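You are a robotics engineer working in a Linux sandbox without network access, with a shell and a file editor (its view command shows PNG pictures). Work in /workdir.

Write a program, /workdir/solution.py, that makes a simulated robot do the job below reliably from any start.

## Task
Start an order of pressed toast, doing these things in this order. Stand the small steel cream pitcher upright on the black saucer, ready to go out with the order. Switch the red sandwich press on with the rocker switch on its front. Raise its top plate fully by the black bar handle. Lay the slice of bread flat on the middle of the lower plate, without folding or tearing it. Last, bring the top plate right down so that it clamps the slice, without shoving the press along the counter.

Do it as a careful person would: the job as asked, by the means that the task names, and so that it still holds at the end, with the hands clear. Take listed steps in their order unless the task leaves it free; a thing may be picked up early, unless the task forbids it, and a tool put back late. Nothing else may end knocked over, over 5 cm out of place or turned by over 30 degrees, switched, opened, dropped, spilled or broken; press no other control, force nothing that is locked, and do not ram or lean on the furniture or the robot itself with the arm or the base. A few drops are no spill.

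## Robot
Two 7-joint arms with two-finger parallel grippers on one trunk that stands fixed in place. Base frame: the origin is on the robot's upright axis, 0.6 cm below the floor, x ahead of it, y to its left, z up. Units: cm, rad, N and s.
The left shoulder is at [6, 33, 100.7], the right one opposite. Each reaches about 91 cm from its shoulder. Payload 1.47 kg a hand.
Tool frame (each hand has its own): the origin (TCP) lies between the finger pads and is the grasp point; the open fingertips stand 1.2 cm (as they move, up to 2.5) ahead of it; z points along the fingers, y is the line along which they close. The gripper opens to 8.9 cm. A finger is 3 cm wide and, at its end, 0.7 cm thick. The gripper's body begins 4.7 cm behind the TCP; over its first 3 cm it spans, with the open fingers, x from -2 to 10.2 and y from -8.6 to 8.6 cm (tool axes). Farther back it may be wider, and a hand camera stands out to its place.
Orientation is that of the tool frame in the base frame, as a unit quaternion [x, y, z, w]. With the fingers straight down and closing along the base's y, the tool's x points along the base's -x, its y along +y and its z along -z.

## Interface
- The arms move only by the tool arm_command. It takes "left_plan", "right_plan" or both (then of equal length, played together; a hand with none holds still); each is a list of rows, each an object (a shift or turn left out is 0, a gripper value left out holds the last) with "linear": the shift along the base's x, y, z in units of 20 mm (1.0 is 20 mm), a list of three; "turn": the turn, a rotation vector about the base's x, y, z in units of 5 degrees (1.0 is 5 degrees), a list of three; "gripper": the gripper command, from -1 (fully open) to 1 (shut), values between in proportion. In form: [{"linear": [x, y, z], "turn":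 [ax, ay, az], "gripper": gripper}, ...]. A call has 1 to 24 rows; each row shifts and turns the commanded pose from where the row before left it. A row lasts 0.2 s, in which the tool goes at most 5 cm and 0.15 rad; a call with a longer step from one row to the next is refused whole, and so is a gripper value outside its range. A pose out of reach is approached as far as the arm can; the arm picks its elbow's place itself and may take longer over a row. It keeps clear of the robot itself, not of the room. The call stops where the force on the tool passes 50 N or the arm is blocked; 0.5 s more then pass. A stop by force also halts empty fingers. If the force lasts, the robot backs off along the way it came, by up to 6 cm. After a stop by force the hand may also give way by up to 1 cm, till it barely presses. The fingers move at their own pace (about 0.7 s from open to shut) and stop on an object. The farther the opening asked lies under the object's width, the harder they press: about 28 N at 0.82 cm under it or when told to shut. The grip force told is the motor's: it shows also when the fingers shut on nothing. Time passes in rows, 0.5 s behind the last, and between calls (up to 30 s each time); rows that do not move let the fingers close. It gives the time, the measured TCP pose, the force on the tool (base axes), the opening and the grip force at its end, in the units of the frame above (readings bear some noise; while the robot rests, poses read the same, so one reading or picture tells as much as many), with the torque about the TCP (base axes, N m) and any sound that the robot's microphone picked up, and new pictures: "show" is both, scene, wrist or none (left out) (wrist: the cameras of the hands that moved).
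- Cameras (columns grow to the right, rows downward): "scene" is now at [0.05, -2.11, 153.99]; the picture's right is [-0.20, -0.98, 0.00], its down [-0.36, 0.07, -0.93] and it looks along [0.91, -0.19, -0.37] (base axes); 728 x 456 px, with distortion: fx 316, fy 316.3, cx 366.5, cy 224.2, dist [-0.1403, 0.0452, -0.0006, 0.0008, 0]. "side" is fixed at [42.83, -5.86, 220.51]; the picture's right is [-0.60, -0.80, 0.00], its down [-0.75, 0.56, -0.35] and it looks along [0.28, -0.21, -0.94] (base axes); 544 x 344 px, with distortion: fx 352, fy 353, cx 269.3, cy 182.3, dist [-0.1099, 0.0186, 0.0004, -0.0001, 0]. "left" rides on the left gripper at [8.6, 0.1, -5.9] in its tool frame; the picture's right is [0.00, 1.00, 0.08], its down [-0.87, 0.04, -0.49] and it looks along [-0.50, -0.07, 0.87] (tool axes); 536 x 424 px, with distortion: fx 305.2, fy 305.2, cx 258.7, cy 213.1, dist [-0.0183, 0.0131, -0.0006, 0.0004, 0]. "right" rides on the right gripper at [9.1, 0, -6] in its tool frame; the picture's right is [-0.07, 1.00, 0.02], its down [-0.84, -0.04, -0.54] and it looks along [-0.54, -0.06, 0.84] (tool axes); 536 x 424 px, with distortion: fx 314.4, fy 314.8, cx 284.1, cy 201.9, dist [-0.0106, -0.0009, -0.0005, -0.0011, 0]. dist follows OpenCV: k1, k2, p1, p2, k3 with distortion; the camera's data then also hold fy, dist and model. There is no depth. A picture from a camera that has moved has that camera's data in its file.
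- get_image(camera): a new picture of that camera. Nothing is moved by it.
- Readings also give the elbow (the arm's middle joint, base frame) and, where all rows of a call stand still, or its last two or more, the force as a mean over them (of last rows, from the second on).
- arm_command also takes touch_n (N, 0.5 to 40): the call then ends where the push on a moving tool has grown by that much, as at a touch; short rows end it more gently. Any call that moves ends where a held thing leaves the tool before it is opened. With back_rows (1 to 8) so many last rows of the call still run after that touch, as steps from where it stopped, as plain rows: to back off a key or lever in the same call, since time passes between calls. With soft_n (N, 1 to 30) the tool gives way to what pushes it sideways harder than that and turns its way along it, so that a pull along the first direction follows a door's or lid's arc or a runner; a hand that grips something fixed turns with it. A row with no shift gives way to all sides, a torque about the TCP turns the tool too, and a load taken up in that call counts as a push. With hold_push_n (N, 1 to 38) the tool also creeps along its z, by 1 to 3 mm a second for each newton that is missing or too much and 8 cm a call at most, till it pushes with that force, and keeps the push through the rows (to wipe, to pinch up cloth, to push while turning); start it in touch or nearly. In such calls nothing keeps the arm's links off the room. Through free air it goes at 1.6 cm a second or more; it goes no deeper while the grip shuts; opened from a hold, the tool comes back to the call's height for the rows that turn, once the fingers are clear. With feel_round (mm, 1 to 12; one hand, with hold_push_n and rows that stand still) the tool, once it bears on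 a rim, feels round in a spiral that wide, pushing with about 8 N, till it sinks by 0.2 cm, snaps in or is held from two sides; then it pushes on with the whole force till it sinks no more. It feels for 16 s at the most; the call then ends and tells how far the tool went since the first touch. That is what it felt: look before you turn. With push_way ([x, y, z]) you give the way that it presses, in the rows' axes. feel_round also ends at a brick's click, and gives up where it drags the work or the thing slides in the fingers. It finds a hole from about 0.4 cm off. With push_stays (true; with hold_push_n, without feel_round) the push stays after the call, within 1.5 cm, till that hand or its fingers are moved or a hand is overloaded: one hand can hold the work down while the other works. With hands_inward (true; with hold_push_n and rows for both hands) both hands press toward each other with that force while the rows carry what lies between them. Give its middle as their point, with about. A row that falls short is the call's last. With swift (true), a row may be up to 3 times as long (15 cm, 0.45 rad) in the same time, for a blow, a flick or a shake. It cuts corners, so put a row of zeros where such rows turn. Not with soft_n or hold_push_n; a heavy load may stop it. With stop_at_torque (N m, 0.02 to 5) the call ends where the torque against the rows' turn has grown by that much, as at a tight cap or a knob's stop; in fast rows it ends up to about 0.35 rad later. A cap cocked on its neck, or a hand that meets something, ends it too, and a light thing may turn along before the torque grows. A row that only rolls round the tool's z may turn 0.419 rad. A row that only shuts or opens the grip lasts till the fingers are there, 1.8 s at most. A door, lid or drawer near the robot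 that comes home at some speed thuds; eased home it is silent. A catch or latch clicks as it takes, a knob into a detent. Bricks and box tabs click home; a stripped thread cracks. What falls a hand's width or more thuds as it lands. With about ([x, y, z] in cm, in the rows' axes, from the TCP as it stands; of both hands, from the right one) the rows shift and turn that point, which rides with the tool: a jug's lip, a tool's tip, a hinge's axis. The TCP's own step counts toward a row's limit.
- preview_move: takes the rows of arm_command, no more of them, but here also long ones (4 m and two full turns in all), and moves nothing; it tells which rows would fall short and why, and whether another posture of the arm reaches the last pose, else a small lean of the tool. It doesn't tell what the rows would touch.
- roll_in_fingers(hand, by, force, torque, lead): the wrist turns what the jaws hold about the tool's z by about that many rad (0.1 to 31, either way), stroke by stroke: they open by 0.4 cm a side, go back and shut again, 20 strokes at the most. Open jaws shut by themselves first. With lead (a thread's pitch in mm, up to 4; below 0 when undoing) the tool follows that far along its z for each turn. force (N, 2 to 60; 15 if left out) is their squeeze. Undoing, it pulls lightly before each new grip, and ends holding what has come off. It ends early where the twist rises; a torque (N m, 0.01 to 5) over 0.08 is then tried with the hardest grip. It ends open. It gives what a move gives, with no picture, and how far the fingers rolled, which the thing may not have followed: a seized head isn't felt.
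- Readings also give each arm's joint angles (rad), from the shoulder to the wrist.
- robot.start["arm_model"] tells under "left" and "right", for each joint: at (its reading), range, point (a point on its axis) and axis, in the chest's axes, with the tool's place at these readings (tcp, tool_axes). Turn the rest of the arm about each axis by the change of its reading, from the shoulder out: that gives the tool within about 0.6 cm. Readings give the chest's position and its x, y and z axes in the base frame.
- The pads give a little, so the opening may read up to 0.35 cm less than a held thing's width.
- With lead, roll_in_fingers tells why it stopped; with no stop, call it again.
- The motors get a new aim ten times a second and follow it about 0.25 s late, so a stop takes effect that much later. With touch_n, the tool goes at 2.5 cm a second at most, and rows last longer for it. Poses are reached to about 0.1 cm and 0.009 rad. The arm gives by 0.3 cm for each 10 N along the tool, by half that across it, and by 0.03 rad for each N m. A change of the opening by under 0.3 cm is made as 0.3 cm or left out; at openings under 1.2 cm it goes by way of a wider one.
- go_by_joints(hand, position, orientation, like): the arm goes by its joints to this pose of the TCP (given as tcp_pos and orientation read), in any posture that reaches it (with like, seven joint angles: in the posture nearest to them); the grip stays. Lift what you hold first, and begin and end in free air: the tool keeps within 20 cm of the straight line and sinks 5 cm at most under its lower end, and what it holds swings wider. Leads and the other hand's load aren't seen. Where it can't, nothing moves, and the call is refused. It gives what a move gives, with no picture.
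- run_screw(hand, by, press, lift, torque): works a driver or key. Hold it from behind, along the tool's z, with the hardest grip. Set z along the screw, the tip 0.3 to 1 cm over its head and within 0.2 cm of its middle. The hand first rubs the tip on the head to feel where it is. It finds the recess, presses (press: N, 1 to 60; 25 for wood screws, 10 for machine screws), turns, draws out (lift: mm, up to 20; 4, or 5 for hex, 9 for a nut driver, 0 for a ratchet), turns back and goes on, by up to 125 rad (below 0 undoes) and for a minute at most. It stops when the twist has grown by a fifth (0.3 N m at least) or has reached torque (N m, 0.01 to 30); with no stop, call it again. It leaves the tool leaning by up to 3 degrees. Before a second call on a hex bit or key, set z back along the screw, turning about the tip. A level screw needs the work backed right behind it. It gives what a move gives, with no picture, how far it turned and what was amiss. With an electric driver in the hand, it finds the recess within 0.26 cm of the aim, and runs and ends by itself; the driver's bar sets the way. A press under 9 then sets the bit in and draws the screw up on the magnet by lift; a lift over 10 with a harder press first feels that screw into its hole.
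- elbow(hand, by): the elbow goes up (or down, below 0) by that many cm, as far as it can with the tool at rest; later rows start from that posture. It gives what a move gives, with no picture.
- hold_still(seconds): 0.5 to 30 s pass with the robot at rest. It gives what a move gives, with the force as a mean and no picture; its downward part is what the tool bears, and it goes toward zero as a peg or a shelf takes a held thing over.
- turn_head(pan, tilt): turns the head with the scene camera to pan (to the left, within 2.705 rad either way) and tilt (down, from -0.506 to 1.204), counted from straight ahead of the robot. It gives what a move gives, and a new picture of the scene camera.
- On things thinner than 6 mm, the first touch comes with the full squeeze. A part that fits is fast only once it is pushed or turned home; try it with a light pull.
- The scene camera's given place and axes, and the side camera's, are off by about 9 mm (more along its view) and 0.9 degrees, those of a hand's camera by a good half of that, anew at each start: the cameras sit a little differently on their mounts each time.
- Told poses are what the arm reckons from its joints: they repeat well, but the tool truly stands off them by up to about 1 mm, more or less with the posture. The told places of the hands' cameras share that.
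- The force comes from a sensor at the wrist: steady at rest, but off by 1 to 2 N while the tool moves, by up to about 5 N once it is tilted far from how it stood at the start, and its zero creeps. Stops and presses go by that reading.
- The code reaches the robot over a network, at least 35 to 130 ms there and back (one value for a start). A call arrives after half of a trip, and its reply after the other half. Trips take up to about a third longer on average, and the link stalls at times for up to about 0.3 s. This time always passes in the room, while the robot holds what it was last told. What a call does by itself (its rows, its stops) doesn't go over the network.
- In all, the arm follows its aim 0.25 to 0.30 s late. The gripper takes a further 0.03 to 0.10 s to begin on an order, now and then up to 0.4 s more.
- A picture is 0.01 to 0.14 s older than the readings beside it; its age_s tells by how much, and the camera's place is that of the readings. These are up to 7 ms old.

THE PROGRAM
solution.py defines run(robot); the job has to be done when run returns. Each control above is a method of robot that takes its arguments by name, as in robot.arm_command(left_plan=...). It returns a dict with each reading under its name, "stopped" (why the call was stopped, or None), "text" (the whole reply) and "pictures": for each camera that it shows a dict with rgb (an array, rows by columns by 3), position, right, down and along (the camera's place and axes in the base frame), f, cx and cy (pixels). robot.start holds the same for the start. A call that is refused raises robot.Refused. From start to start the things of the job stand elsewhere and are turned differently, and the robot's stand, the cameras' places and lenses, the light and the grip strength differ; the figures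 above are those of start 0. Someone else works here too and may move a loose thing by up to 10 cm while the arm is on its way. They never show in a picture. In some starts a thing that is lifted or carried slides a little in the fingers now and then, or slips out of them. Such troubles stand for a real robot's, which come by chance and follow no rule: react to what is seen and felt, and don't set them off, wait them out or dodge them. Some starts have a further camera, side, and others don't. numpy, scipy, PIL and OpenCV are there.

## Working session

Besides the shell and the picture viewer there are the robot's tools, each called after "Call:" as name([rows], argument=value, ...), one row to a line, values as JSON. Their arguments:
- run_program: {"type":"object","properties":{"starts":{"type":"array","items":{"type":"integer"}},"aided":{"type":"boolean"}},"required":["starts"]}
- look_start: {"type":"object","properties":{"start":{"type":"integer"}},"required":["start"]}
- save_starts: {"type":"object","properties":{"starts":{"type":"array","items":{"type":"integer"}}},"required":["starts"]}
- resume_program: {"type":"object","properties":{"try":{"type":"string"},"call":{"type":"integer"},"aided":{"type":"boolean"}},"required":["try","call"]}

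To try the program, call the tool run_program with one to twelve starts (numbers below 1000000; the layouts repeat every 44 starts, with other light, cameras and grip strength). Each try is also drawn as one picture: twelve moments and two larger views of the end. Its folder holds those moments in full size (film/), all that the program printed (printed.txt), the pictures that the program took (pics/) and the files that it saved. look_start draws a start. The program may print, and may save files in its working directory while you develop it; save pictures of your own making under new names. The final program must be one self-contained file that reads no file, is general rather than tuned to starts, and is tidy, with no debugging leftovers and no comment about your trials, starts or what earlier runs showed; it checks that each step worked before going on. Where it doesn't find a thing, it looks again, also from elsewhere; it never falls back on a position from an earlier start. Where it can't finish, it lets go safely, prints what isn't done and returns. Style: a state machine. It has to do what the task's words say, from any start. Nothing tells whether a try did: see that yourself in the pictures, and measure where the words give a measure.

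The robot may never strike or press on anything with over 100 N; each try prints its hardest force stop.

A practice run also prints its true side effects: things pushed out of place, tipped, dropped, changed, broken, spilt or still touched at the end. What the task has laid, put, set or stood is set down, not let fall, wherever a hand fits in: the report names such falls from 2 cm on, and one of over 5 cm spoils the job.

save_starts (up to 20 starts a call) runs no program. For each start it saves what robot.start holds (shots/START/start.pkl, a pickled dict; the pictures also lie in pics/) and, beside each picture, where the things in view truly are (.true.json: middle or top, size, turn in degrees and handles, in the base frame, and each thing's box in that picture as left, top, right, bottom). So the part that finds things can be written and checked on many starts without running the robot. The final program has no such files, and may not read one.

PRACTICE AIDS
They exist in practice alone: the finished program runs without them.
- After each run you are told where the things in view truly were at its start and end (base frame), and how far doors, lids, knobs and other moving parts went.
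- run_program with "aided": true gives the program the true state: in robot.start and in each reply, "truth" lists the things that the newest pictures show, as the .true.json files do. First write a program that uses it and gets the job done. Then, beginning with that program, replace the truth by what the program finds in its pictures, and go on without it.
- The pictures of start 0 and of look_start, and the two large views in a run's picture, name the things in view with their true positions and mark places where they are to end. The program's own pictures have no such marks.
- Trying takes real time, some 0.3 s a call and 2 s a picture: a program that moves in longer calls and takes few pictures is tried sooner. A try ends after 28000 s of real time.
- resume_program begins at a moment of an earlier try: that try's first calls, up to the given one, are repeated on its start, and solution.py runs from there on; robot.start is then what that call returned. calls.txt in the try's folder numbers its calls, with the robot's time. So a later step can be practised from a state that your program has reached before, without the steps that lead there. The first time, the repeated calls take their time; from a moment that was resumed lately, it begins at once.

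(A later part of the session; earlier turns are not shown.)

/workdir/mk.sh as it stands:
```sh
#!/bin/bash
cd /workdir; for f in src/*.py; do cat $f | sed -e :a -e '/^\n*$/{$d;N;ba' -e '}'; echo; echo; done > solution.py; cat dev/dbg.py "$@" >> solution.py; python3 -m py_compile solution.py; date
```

```bash
cd /workdir && ./mk.sh && wc -l src/*.py && cat src/h_job.py
```

```text
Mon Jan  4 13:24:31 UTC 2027
   84 src/a_geom.py
  102 src/b_arm.py
  128 src/c_world.py
  256 src/d_body.py
  157 src/e_view.py
  153 src/f_find.py
   43 src/g_eyes.py
  645 src/h_job.py
 1568 total
# ---------------------------------------------------------------- the job

HAND_CAMERA = np.array([8.8, 0.0, -6.0])
SHUT_TIPS = np.array([(x, y, lead(0) - 0.1) for x in (-1.4, 1.4) for y in (-0.6, 0.6)])
PITCHER_FREE, PITCHER_HELD, CARRIED = 8.5, 5.2, SAUCER_HEIGHT + 2.1
BAR_FREE, BAR_CAGED, BAR_HELD = 4.2, 2.7, 1.8
BREAD_PUSHED, BREAD_FREE, BREAD_HELD, BREAD_LOOSE = 4.5, 4.0, 0.7, 2.2
OVERHANG = 3.2
HELD_ABOVE, STRETCHED_ABOVE = 60.0, 92.0
BAR_SIDES, BAR_REACH = (0, -6.5, 6.5), 92.0
GIVE_IN_PUSH, GIVE_IN_PULL = 0.35, 0.55


def by_lower_tip(tip, heading, pitch, roll, opening):
    """The pose of a hand on its side whose lower finger has the end of its pad at that point."""
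    axes = tool_frame(heading, pitch, roll)
    return tip - axes @ (0, np.sign(roll) * opening / 2, lead(opening)), axes


def by_bar(press, side, low, high, roll, skew, short, angle):
    """The pose of a hand that has one finger under the bar and one over it. Near the top it bears
    down a little, since a press that is lifted off its feet swings round."""
    axes = tool_frame(press.yaw, low + (high - low) * angle / FULLY_RAISED, roll) @ turn((0, 1, 0), skew)
    return (press.world(swung(BAR + (0, side, 0), angle)) - np.interp(angle, (45, HELD_ABOVE), (0.5, short)) * axes[:, 2]
            - np.interp(angle, (HELD_ABOVE, STRETCHED_ABOVE), (0, 0.4)) * UP), axes


def in_sight(eye, target, solids):
    line = target + np.linspace(0.1, 1, 20)[:, None] * (eye - target)
    return all(solid(line).min() > 0.4 for solid in solids.values())


def apart(a, b):
    return float(np.linalg.norm((a.at - b.at)[:2]))


def around(place, far, step):
    return place.at + grid((-far, far), (-far, far), step)


class Job:
    """The state machine. A check state looks at how a step stands, and names either the state that
    works at it or the next step's check. After the work, done or given up, the same check comes again."""

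    STEPS = ("the pitcher is not on the saucer", "the press is not switched on", "the top plate was not raised",
             "the slice is not on the lower plate", "the top plate is not down on the slice")
    PATIENCE = 8

    def __init__(self, robot):
        self.body = Body(robot)
        self.eyes = Eyes(self.body)
        self.kitchen = Kitchen()
        self.gaze = np.array(robot.start["head pan, tilt"])
        self.visits = collections.Counter()
        self.done = 0

    def run(self):
        checks = {self.move_pitcher: self.check_pitcher, self.turn_press: self.check_raised,
                  self.draw_press: self.check_raised, self.raise_plate: self.check_raised,
                  self.slide_to_edge: self.check_slice, self.lay_slice: self.check_slice,
                  self.centre_slice: self.check_slice, self.lower_plate: self.check_lowered}
        state = self.survey
        state = resumed(self) or state #DBG
        while state and self.visits[state] < self.PATIENCE:
            self.visits[state] += 1
            entered(self,state) #DBG
            state = self.attempt(state, checks.get(state, state))
            if D.get('tr',0)>=4: return #DBG
        if self.body.busy:
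            self.attempt(self.stand_back, None)
        if state:
            print("Not done: " + "; ".join(self.STEPS[self.done:]) + ".")
        else:
            print("Done: the pitcher is on the saucer, and the press is on and shut on the slice.")

    def attempt(self, state, otherwise):
        """Runs a state, and gives the next one."""
        try:
            return state()
        except (Trouble, self.body.robot.Refused) as trouble:
            print(f"{state.__name__}: {trouble}")
            troubled() #DBG
            return otherwise

    def stand_back(self):
        self.body.park(self.kitchen.solids())

    # ------------------------------------------------------------ looking

    def overview(self):
        """Pictures from the head, with the arms out of the way: straight at the work first, then round it."""
        if self.body.busy:
            self.stand_back()
        for aside in ((0, 0), (0.35, 0), (-0.35, 0), (0, 0.3)):
            there = np.abs(self.gaze + aside - self.body.now["head pan, tilt"]).max() < 0.03
            yield self.eyes.head(None if there else self.gaze + aside)

    def seek(self, name, find, enough):
        for view in self.overview():
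            place = find(view)
            found(name,place) #DBG
            if place.score > enough:
                return place
        raise Trouble(f"the {name} is not to be seen")

    def look_at(self, target, distance, hands=HANDS):
        """A picture from a hand's camera, from well above the target."""
        ways = []
        for aside, down, farther in itertools.product(range(-90, 91, 15), (80, 70, 60, 50), (0, 5)):
            heading = self.kitchen.counter.yaw + aside
            axes = tool_frame(heading, down - 22)
            eye = target - (distance + farther) * tool_frame(heading, down)[:, 2]
            ways.append((abs(aside) / 200 + abs(down - 72) / 30 + farther / 30, [(eye - axes @ HAND_CAMERA, axes)], (aside, down)))
        return self.eyes.hand(self.body.choose(ways, [(OPEN, self.kitchen.solids(), ())], hands)[0])

    def beside_press(self, depth, along, step):
        """Spots on the counter: so far in from its edge, and so far to the left of the press."""
        counter = self.kitchen.counter
        return counter.world(grid(depth, counter.local(self.kitchen.press.world(PLATE))[1] + np.array(along), step))

    def find_obstacles(self, view):
        kitchen = self.kitchen
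        kitchen.kettle = find_kettle(view, self.beside_press((30, 52), (20, 70), 1.5))
        bowl = locate(view, bowl_shape, self.beside_press((3, 35), (-55, -18), 1), 0.8)
        kitchen.bowl = bowl if bowl.score > 0.4 else None
        found('kettle',kitchen.kettle); found('bowl',bowl) #DBG

    def find_saucer(self, view, spots=None):
        spots = self.beside_press((2, 42), (15, 75), 1.2) if spots is None else spots
        spots[:, 2] = self.kitchen.height
        return locate(view, saucer_shape, spots, 0.8)

    def find_pitcher(self, view, spots=None):
        """The pitcher stands on the counter or, somewhat higher, on the saucer."""
        spots = self.beside_press((2, 45), (12, 70), 0.7) if spots is None else spots
        spots[:, 2] = self.kitchen.height + SAUCER_FLOOR * (np.linalg.norm((spots - self.kitchen.saucer.at)[:, :2], axis=1) < 6)
        pitcher = locate(view, pitcher_shape, spots, 0.5)
        pitcher.yaw, pitcher.clarity = find_ear(view, pitcher)
        pitcher.axes = turn(UP, pitcher.yaw)
        return pitcher

    def find_bread(self, view, spots=None):
        """The slice lies on the counter or on the lower plate."""
        spots = self.beside_press((-1, 40), (-15, 65), 1.1) if spots is None else spots
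        spots[:, 2] = self.kitchen.height + PLATE[2] * self.over_plate(spots)
        bread = locate(view, bread_shape, spots, 0.7, np.arange(0, 180, 22.5), (3, 3, 0, 15))
        return measure_bread(view, bread) if bread.score > 0.3 else bread

    def over_plate(self, points):
        return (np.abs(self.kitchen.press.local(points) - PLATE)[..., :2] < (11, 15)).all(-1)

    def find_press_again(self, view, raised, free_height=0.0):
        press = self.kitchen.press
        return locate(view, plate_shape if raised else press_shape, around(press, 12, 1.2), 1,
                      press.yaw + np.arange(-24, 25, 6), (3, 3, free_height, 10))

    def measure_press(self, free_height=0.0):
        view = self.look_at(self.kitchen.press.world((-17, 0, 10)), 32)
        press = self.find_press_again(view, self.kitchen.raised, free_height)
        found('press',press) #DBG
        if press.score < 0.45:
            raise Trouble("the hand's camera does not find the press")
        return press

    def see_plate(self):
        """Tells from the head whether the top plate lies shut, stands balanced or leans on its stop."""
        for view in self.overview():
            shut, opened = self.find_press_again(view, False), self.find_press_again(view, True)
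            fits = {0.0: shut.score} if opened.score < shut.score + 0.25 else {
                angle: refine(view, lambda v, p: press_shape(v, p, angle)[1:], opened, 1.5, (0.5, 0.5, 0.3, 0)).score
                for angle in (BALANCED, FULLY_RAISED)}
            print('   plate %.2f %.2f'%(shut.score,opened.score),np.array(list(fits.values()))) #DBG
            if max(fits.values()) > 0.3:
                self.kitchen.raised = max(fits, key=fits.get)
                return
        raise Trouble("the top plate is neither up nor down")

    # ------------------------------------------------------------ states

    def survey(self):
        """Finds the press and the room round it, and takes the arms out of the head's view."""
        kitchen = self.kitchen
        for view in self.overview():
            press = find_press(view)
            counter = find_counter(view, press)
            found('press',press); found('counter',counter) #DBG
            if press.score > 0.3 and counter.score > 0.4:
                break
        else:
            raise Trouble("the press is not to be seen")
        kitchen.press, kitchen.counter = press, counter
        self.find_obstacles(view)
        kitchen.saucer = self.find_saucer(view)
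        for hand in HANDS:
            self.body.settle(hand, kitchen.solids(), view.at, self.beside_press((0, 61), (-35, 56), 30))
        sight = self.beside_press((20, 21), (12, 13), 1)[0] - view.at
        self.gaze = np.array([np.arctan2(sight[1], sight[0]), np.arcsin(-unit(sight)[2]) - 0.1])
        return self.align

    def align(self):
        """Measures the press with a hand's camera, and corrects the head's camera by it."""
        kitchen, eyes = self.kitchen, self.eyes
        eyes.as_seen = eyes.as_it_is
        view = next(self.overview())
        seen = kitchen.press = find_press(view)
        found('press',seen) #DBG
        kitchen.counter = find_counter(view, seen)
        self.find_obstacles(view)
        press = self.measure_press(free_height=2.0)
        if apart(press, seen) > 5:
            raise Trouble("the cameras disagree about the press")
        eyes.as_seen, eyes.as_it_is, kitchen.press = seen, press, press
        eyes.correct(view)
        kitchen.counter = find_counter(view, press)
        self.find_obstacles(view)
        kitchen.saucer = self.find_saucer(view)
        kitchen.pitcher, kitchen.bread = self.find_pitcher(view), self.find_bread(view)
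        return self.feel_counter

    def feel_counter(self):
        """Touches the counter's top and its front edge, at a free spot near the slice."""
        kitchen, body, counter = self.kitchen, self.body, self.kitchen.counter
        slice_x, slice_y, _ = counter.local(kitchen.bread.at)
        inward, ways = counter.axes[:, 0], []
        for along, aside, pitch, roll in itertools.product(range(-36, 37, 6), (-30, 0, 30), (50, 65), (90, -90)):
            if np.hypot(along, slice_x - 2.5) > 12:
                axes = tool_frame(counter.yaw + aside, pitch, roll)
                tips = SHUT_TIPS @ axes.T
                foremost = (tips @ inward).max() * inward + tips[:, 2].min() * UP
                poses = [(counter.world((x, slice_y + along, z)) - foremost, axes)
                         for x, z in ((1, 8), (2.5, 1.2), (-2, 1.2), (-2, -1.6), (-2, 8))]
                ways.append((abs(along) / 40 + abs(aside) / 100, poses, (along, aside, pitch)))
        hand, poses, _ = body.choose(ways, [(0, kitchen.solids(), ())] * 5)
        try:
            body.move(hand, poses[1:2], step=2)
            top = self.touch(hand, -UP, 2.4)
            body.move(hand, poses[1:4], step=1.5)
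            edge = self.touch(hand, inward, 4)
            body.move(hand, poses[3:4])
        finally:
            body.glide(hand, poses[4:])
        rise = top[2] - kitchen.height
        print('   felt',top[2],rise,counter.local(edge)) #DBG
        if rise > 0.7:
            kitchen.bread = self.seek("slice", self.find_bread, 0.5)
            raise Trouble("something lay under the fingers")
        counter.at = counter.world((counter.local(edge)[0], 0, rise))
        kitchen.press = Place(kitchen.press.at + rise * UP, kitchen.press.yaw)
        return self.check_pitcher

    def touch(self, hand, way, far, step=0.17):
        """Goes that way with shut fingers till they touch; gives their leading corner."""
        body = self.body
        if not body.glide(hand, body.shifted(hand, far * way), step=step, touch_n=2.5):
            raise Trouble("the fingers touched nothing")
        position, axes = body.pose(hand)
        tips = position + SHUT_TIPS @ axes.T
        return tips[(tips @ way).argmax()]

    def check_pitcher(self):
        """Measures saucer and pitcher from above; the pitcher has to stand upright in the saucer's middle."""
        kitchen = self.kitchen
        if min(kitchen.saucer.score, kitchen.pitcher.score) < 0.35:
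            kitchen.saucer = self.seek("saucer", self.find_saucer, 0.35)
            kitchen.pitcher = self.seek("pitcher", self.find_pitcher, 0.35)
        view = self.look_at((kitchen.saucer.at + kitchen.pitcher.at) / 2 + 5 * UP, 24 + apart(kitchen.saucer, kitchen.pitcher) / 3)
        kitchen.saucer = self.find_saucer(view, around(kitchen.saucer, 11, 0.8))
        kitchen.pitcher = self.find_pitcher(view, around(kitchen.pitcher, 11, 0.5))
        found('saucer',kitchen.saucer); found('pitcher',kitchen.pitcher) #DBG
        if min(kitchen.saucer.score, kitchen.pitcher.score) < 0.35:
            raise Trouble("the hand's camera does not find both pitcher and saucer")
        if apart(kitchen.saucer, kitchen.pitcher) > 1.6:
            return self.move_pitcher
        self.done = 1
        return self.switch_on

    def pitcher_ways(self):
        """Ways to take the pitcher beside its ear, draw it out along the press and stand it on the saucer."""
        kitchen, pitcher, saucer, ways = self.kitchen, self.kitchen.pitcher, self.kitchen.saucer, []
        lift = (kitchen.height + CARRIED - pitcher.at[2]) * UP
        out = lift - min(apart(pitcher, saucer) / 4, 6) * kitchen.press.axes[:, 0]
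        for aside, pitch, height in itertools.product(range(-90, 91, 6), range(30, 91, 7), (6.6, 7.4, 8.2, 9.0)):
            axes = tool_frame(kitchen.counter.yaw + aside, pitch)
            start, end, back = pitcher.at + height * UP, saucer.at + (height + SAUCER_FLOOR) * UP, (10 - height) * UP - 5 * axes[:, 2]
            stops = (start + back, start, start + lift, start + out, saucer.at + (height + CARRIED) * UP, end, end + back)
            ear = abs(level(pitcher.yaw) @ axes[:, 1])
            ways.append((abs(pitch - 45) / 100 + 3 * ear ** 12 + (height - 6.6) ** 2 / 2, [(stop, axes) for stop in stops], (aside, pitch, height)))
< truncated lines 299-407 >
...elf.draw_press
        if kitchen.raised < FULLY_RAISED:
            return self.raise_plate
        self.done = 3
        return self.check_slice

    def turn_press(self):
        """Where the top plate would strike the dispenser, the press is first turned by the few degrees that free it."""
        kitchen, body, press = self.kitchen, self.body, self.kitchen.press
        goal = min(map(kitchen.turned_press, np.arange(0.5, 8, 0.25)), key=lambda place: abs(kitchen.headroom(place) - 0.65))
        shift = goal.world(RIGHT_CORNER) - press.world(RIGHT_CORNER)
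        hand, (away, near, _) = self.reach_to_push(RIGHT_CORNER)
        try:
            body.move(hand, [near], step=0.5, touch_n=5)
            self.touch(hand, press.axes[:, 0], 1.9)
            body.move(hand, body.shifted(hand, shift + GIVE_IN_PUSH * unit(shift)), step=0.25, touch_n=25)
            print('   turned',goal.yaw-press.yaw,body.force(hand)@press.axes) #DBG
        finally:
            body.glide(hand, body.shifted(hand, -press.axes[:, 0]) + body.shifted(hand, away[0] - near[0]))
        return self.check_raised

    def overreach(self, nearer):
        """By how much the raised bar would be beyond both hands' reach, were the press that much nearer."""
        bar = self.kitchen.press.world(swung(BAR + xyz(0, BAR_SIDES, 0), FULLY_RAISED) - (nearer, 0, 0))
        return min(np.linalg.norm(bar - arm.shoulder, axis=1).min() for arm in self.body.arms.values()) - BAR_REACH

    def draw_press(self):
        """Where the bar could not be fetched down again, the press is first drawn nearer by the little that is lacking."""
        body, nearer = self.body, min(np.arange(0.3, 3.1, 0.1), key=lambda nearer: abs(self.overreach(nearer)))
        with self.holding_bar(0, sides=(0,)) as (hand, _):
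            body.move(hand, body.shifted(hand, -(nearer + GIVE_IN_PULL) * self.kitchen.press.axes[:, 0]), step=0.2, touch_n=30)
            print('   drawn',nearer,body.force(hand)) #DBG
        return self.check_raised

    def bar_ways(self, end, sides=BAR_SIDES):
        """Ways to take the bar and to bring the top plate to that angle, and their stages."""
        solids, angles, ways = self.kitchen.solids, np.linspace(self.kitchen.raised, end, 5), []
        easy = itertools.product(sides, (20, 35, 50), (-15, 0, 10, 25, 40), (90, -90), (0, -15, 15, -35, 35), (0.5, 1.4))
        stretched = itertools.product(sides, (20,), (-15, -8, -2), (90, -90), range(-48, 49, 6), (1.9, 2.3))
        for style in itertools.chain(easy, stretched):
            side, low, high, _, skew, short = style
            grasp = functools.partial(by_bar, self.kitchen.press, *style)
            poses = [grasp(angle) for angle in angles]
            before, after = [(position - 6 * axes[:, 2], axes) for position, axes in (poses[0], poses[-1])]
            ways.append(((low - high + abs(skew) + 3 * abs(side)) / 100 + 2 * short, [before, *poses, after], grasp))
        return ways, ([(BAR_FREE, solids(), ()), (BAR_FREE, solids(), ("bar",))]
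                      + [(BAR_CAGED, solids(max(a, b)), ("bar",)) for a, b in zip(angles, angles[1:])]
                      + [(BAR_FREE, solids(end), ("bar",))])

    @contextlib.contextmanager
    def holding_bar(self, end, sides=BAR_SIDES):
        """Takes the bar in a grasp that can bring the top plate to that angle; afterwards lets go and draws back."""
        body = self.body
        hand, poses, grasp = body.choose(*self.bar_ways(end, sides))
        try:
            body.move(hand, poses[1:2], step=0.5, touch_n=6)
            body.grip(hand, BAR_HELD)
            self.check_hold(hand, 1.95, 2.7)
            yield hand, grasp
        finally:
            body.grip(hand, BAR_FREE)
            body.glide(hand, body.shifted(hand, -6 * body.aim[hand][1][:, 2]), step=1.2)

    def swing(self, hand, grasp, end):
        """Low down the plate's weight keeps the bar on the lower finger, and the grip is loose; higher up the
        bar is held, and pressed lightly toward the hinge so that the press stays on its feet."""
        body = self.body
        now = min(np.arange(0, 100.5, 0.5), key=lambda angle: np.linalg.norm(grasp(angle)[0] - body.aim[hand][0]))
        stops = np.unique(np.clip((0, HELD_ABOVE, STRETCHED_ABOVE, FULLY_RAISED), *sorted((now, end))))[::1 if now < end else -1]
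        for a, b in zip(stops, stops[1:]):
            body.grip(hand, BAR_HELD if max(a, b) > HELD_ABOVE else BAR_CAGED)
            push = {}
            if HELD_ABOVE < max(a, b) <= STRETCHED_ABOVE:
                self.check_hold(hand, 1.95, 2.7)
                push = {"hold_push_n": 1.5, "push_way": [0, 0, -1]}
            body.move(hand, map(grasp, np.linspace(a, b, int(abs(b - a) / 2.5) + 2)[1:]), **push)
            peek(self,hand,'arc'); print('   arc',a,b,D['T'].get('sandwich press plate',{}).get('now'),body.force(hand)@self.kitchen.press.axes,body.aim[hand][0]-grasp(b)[0]) #DBG

    def swing_plate(self, end):
        """Swings the top plate to that angle; should it be held up on the way, it is brought back before letting go."""
        with self.holding_bar(end) as (hand, grasp):
            try:
                self.swing(hand, grasp, end)
            except Trouble:
                self.swing(hand, grasp, self.kitchen.raised)
                raise
        self.kitchen.raised = FULLY_RAISED * (end > BALANCED)

    def raise_plate(self):
        """Past its balance the plate leans back onto its stop, should the arm not reach all the way with ease."""
        self.swing_plate(min(98, 96 - 2 * self.overreach(0)))
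        return self.check_raised

    def check_slice(self):
        """Measures the slice from above; it has to lie spread out in the middle of the lower plate."""
        kitchen = self.kitchen
        if kitchen.bread.score < 0.5:
            kitchen.bread = self.seek("slice", self.find_bread, 0.5)
        view = self.look_at(kitchen.bread.at, 26)
        if self.over_plate(kitchen.bread.at):
            press = self.find_press_again(view, True)
            found('press',press) #DBG
            kitchen.press = press if press.score > 0.55 else self.measure_press()
        bread = kitchen.bread = self.find_bread(view, around(kitchen.bread, 11, 0.9))
        found('slice',bread) #DBG
        if bread.score < 0.5:
            raise Trouble("the hand's camera does not find the slice")
        if not self.over_plate(bread.at):
            return self.lay_slice if self.overhangs(bread) else self.slide_to_edge
        if apart(bread, Place(kitchen.press.world(PLATE))) > 1.6:
            return self.centre_slice
        if bread.half.min() < 4.3:
            raise Trouble("the slice does not lie spread out")
        self.done = 4
        return self.lower_plate

    def overhangs(self, bread):
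        """Whether the slice lies square to the counter's edge, and far enough over it to be pinched."""
        counter = self.kitchen.counter
        return (abs(wrap(bread.yaw - counter.yaw, 90)) < 12 and bread.half.mean() - counter.local(bread.at)[0] > OVERHANG - 0.5
                and bool(self.body.plan(*self.carry_ways(bread))))

    def slide(self, goals, forward):
        """Slides the slice to one of these (cost, place) with two fingertips resting on it that far ahead of its middle."""
        kitchen, body, bread = self.kitchen, self.body, self.kitchen.bread
        solids, ways = kitchen.solids(), []

        def poses_for(start, goal, heading, pitch):
            spin = turn(UP, wrap(start.yaw - goal.yaw, 180))
            axes = tool_frame(heading, pitch)
            offset = forward + (BREAD_THICKNESS - 0.25 + 1.2 * cos(pitch)) * UP - lead(BREAD_PUSHED) * axes[:, 2]
            first, last = (start.at + spin @ offset, spin @ axes), (goal.at + offset, axes)
            return [(first[0] - 12 * first[1][:, 2], first[1]), first, last, (last[0] - 12 * axes[:, 2], axes)]

        for (cost, goal), heading, pitch in itertools.product(goals, kitchen.counter.yaw + np.arange(-180, 180, 30), (90, 75, 60)):
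            ways.append((cost + (90 - pitch) / 20 + abs(sin(heading - kitchen.counter.yaw)), poses_for(bread, goal, heading, pitch), (goal, heading, pitch)))
        hand, _, style = body.choose(ways, [(BREAD_PUSHED, solids, ("counter", "press"))] * 4)
        seen = self.find_bread(self.eyes.hand(hand), around(bread, 5, 0.8))
        found('slice',seen) #DBG
        if seen.score < 0.5 or apart(seen, bread) > 2.5 or abs(wrap(seen.yaw - bread.yaw, 90)) > 20:
            raise Trouble("the slice is not where it was")
        poses = poses_for(Place(seen.at, bread.yaw + wrap(seen.yaw - bread.yaw, 90)), *style)
        try:
            body.move(hand, [poses[0], (poses[1][0] + 1.5 * UP, poses[1][1])], step=2.5)
            body.glide(hand, poses[1:2], step=0.4, touch_n=5)
            body.move(hand, poses[2:3], step=1, swing=0.1)
            print('   slid',body.force(hand)) #DBG
        finally:
            body.glide(hand, body.shifted(hand, UP) + body.shifted(hand, poses[3][0] - poses[2][0]), step=2.5)
        kitchen.bread = self.find_bread(self.eyes.hand(hand), around(style[0], 5, 0.8))
        found('slice',kitchen.bread) #DBG
        if kitchen.bread.score < 0.5 or apart(kitchen.bread, style[0]) > 1.5:
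            raise Trouble("the slice did not follow the fingers")

    def carry_ways(self, bread):
        """Ways to pinch the slice where it overhangs the edge and to lay it on the plate, and their stages."""
        kitchen, counter = self.kitchen, self.kitchen.counter
        depth, along, _ = counter.local(bread.at)
        half = bread.half[int(abs(wrap(bread.yaw - counter.yaw, 180)) > 45)]
        ways = []
        for aside, pitch, roll, turned in itertools.product(range(-45, 46, 15), (20, 25, 30), (90, -90), range(-75, 76, 15)):
            heading, laying = counter.yaw + aside, kitchen.press.yaw + turned
            ahead, onward, under = level(heading), level(laying), (0.1 + 3.2 * sin(pitch)) * UP
            tip = counter.world((-0.25 - 1.5 * abs(sin(aside)), along - 2.5 * sin(aside), 0))
            middle = (bread.at - tip) @ turn(UP, heading) + (0.4, 0, 0)
            free = middle[0] + half * (1 + 0.3 * abs(sin(2 * aside)))
            far_edge = kitchen.press.world(PLATE) - turn(UP, laying) @ middle + free * onward

            def lowered(slope, opening=BREAD_HELD, shift=0):
                return by_lower_tip(far_edge + free * (sin(slope) * UP - cos(slope) * onward) + shift,
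                                    laying, np.interp(slope, (6, 68), (39, 55)), roll, opening)

            poses = [by_lower_tip(tip - 4 * ahead + 8 * UP, heading, 35, roll, BREAD_FREE),
                     by_lower_tip(tip - 4.5 * ahead - under, heading, pitch, roll, BREAD_FREE),
                     by_lower_tip(tip - under, heading, pitch, roll, BREAD_FREE),
                     by_lower_tip(tip + 0.5 * UP, heading, pitch, roll, BREAD_HELD),
                     by_lower_tip(tip + (free + 1.5) * UP + 3.5 * ahead, heading, 60, roll, BREAD_HELD),
                     by_lower_tip(tip + (free + 8) * UP + 9 * counter.axes[:, 0], heading, 58, roll, BREAD_HELD),
                     lowered(68, shift=2.5 * UP), lowered(68), lowered(48), lowered(27), lowered(6),
                     lowered(6, BREAD_LOOSE), lowered(6, BREAD_LOOSE, -3.5 * onward), lowered(6, BREAD_LOOSE, 8 * UP - 6.5 * onward)]
            ways.append(((aside / 25) ** 2 + abs(pitch - 22) / 30 + abs(turned - aside) / 150, poses, (aside, pitch, roll, turned)))
        solids = kitchen.solids()
        return ways, ([(BREAD_FREE, solids, ("counter",))] * 3 + [(BREAD_HELD, solids, ("counter", "press"))] * 8
                      + [(BREAD_LOOSE, solids, ("press",))] * 3)

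    def slide_to_edge(self):
        """The slice is too limp to be taken across; it is slid partly over the edge, to be taken by its faces."""
        kitchen, counter = self.kitchen, self.kitchen.counter
        bread, solids, goals = kitchen.bread, kitchen.solids(), []
        for along, side in itertools.product((0, -3, 3, -6, 6), (0, 1)):
            goal = Place(counter.world((bread.half[side] - OVERHANG, counter.local(bread.at)[1] + along, 0)), counter.yaw + 90 * side)
            goal.half, spin = bread.half, wrap(goal.yaw - bread.yaw, 180)
            crusts = np.array([Place(bread.at + part * (goal.at - bread.at), bread.yaw + part * spin).world(slab(UP, bread.half, 1.5))
                               for part in np.linspace(0.2, 1, 9)])
            gap = min(solids[name](crusts).min() for name in ("press", "saucer"))
            plans = self.body.plan(*self.carry_ways(goal)) if abs(spin) < 60 else []
            if plans:
                goals.append((plans[0][0] + abs(along) / 20 + abs(spin) / 60 + 2 * np.exp(-gap), goal))
        self.slide(goals, 1.0 * counter.axes[:, 0])
        return self.lay_slice

    def lay_slice(self):
        """Pinches the overhang, lifts the slice till it hangs, lands its far edge on the plate and lowers the rest."""
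        kitchen, body = self.kitchen, self.body
        hand, poses, _ = body.choose(*self.carry_ways(kitchen.bread))
        seen = self.find_bread(self.eyes.hand(hand), around(kitchen.bread, 4, 0.8))
        found('slice',seen) #DBG
        if seen.score < 0.5 or apart(seen, kitchen.bread) > 1.5:
            raise Trouble("the slice is not where it was")
        try:
            body.move(hand, poses[1:2], step=1.5)
            body.glide(hand, poses[2:3], step=0.5, touch_n=4)
            peek(self,hand,'under') #DBG
            body.glide(hand, poses[3:4], step=0.6, opening=BREAD_HELD)
            body.grip(hand, BREAD_HELD)
            peek(self,hand,'shut') #DBG
            if body.now[hand + "_grip_force"] < 0.8:
                raise Trouble("the fingers missed the slice")
            body.move(hand, poses[4:5], step=1, swing=0.08)
            peek(self,hand,'up') #DBG
            body.move(hand, poses[5:7], step=2)
            peek(self,hand,'over') #DBG
            kitchen.bread.at = kitchen.press.world(PLATE)
            body.move(hand, poses[7:11], step=0.8)
        finally:
            loosen, draw, lift = np.diff([pose[0] for pose in poses[10:]], axis=0)
            body.glide(hand, body.shifted(hand, loosen), opening=BREAD_LOOSE)
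            body.glide(hand, body.shifted(hand, draw), step=0.6)
            body.glide(hand, body.shifted(hand, lift), step=2)
        return self.check_slice

    def centre_slice(self):
        self.slide([(0, Place(self.kitchen.press.world(PLATE), self.kitchen.bread.yaw))], np.zeros(3))
        return self.check_slice

    def lower_plate(self):
        self.swing_plate(RESTING)
        return self.check_lowered

    def check_lowered(self):
        self.see_plate()
        if self.kitchen.raised:
            self.kitchen.press = self.measure_press()
            return self.lower_plate
        self.done = 5
        return None


def run(robot):
    Job(robot).run()
```

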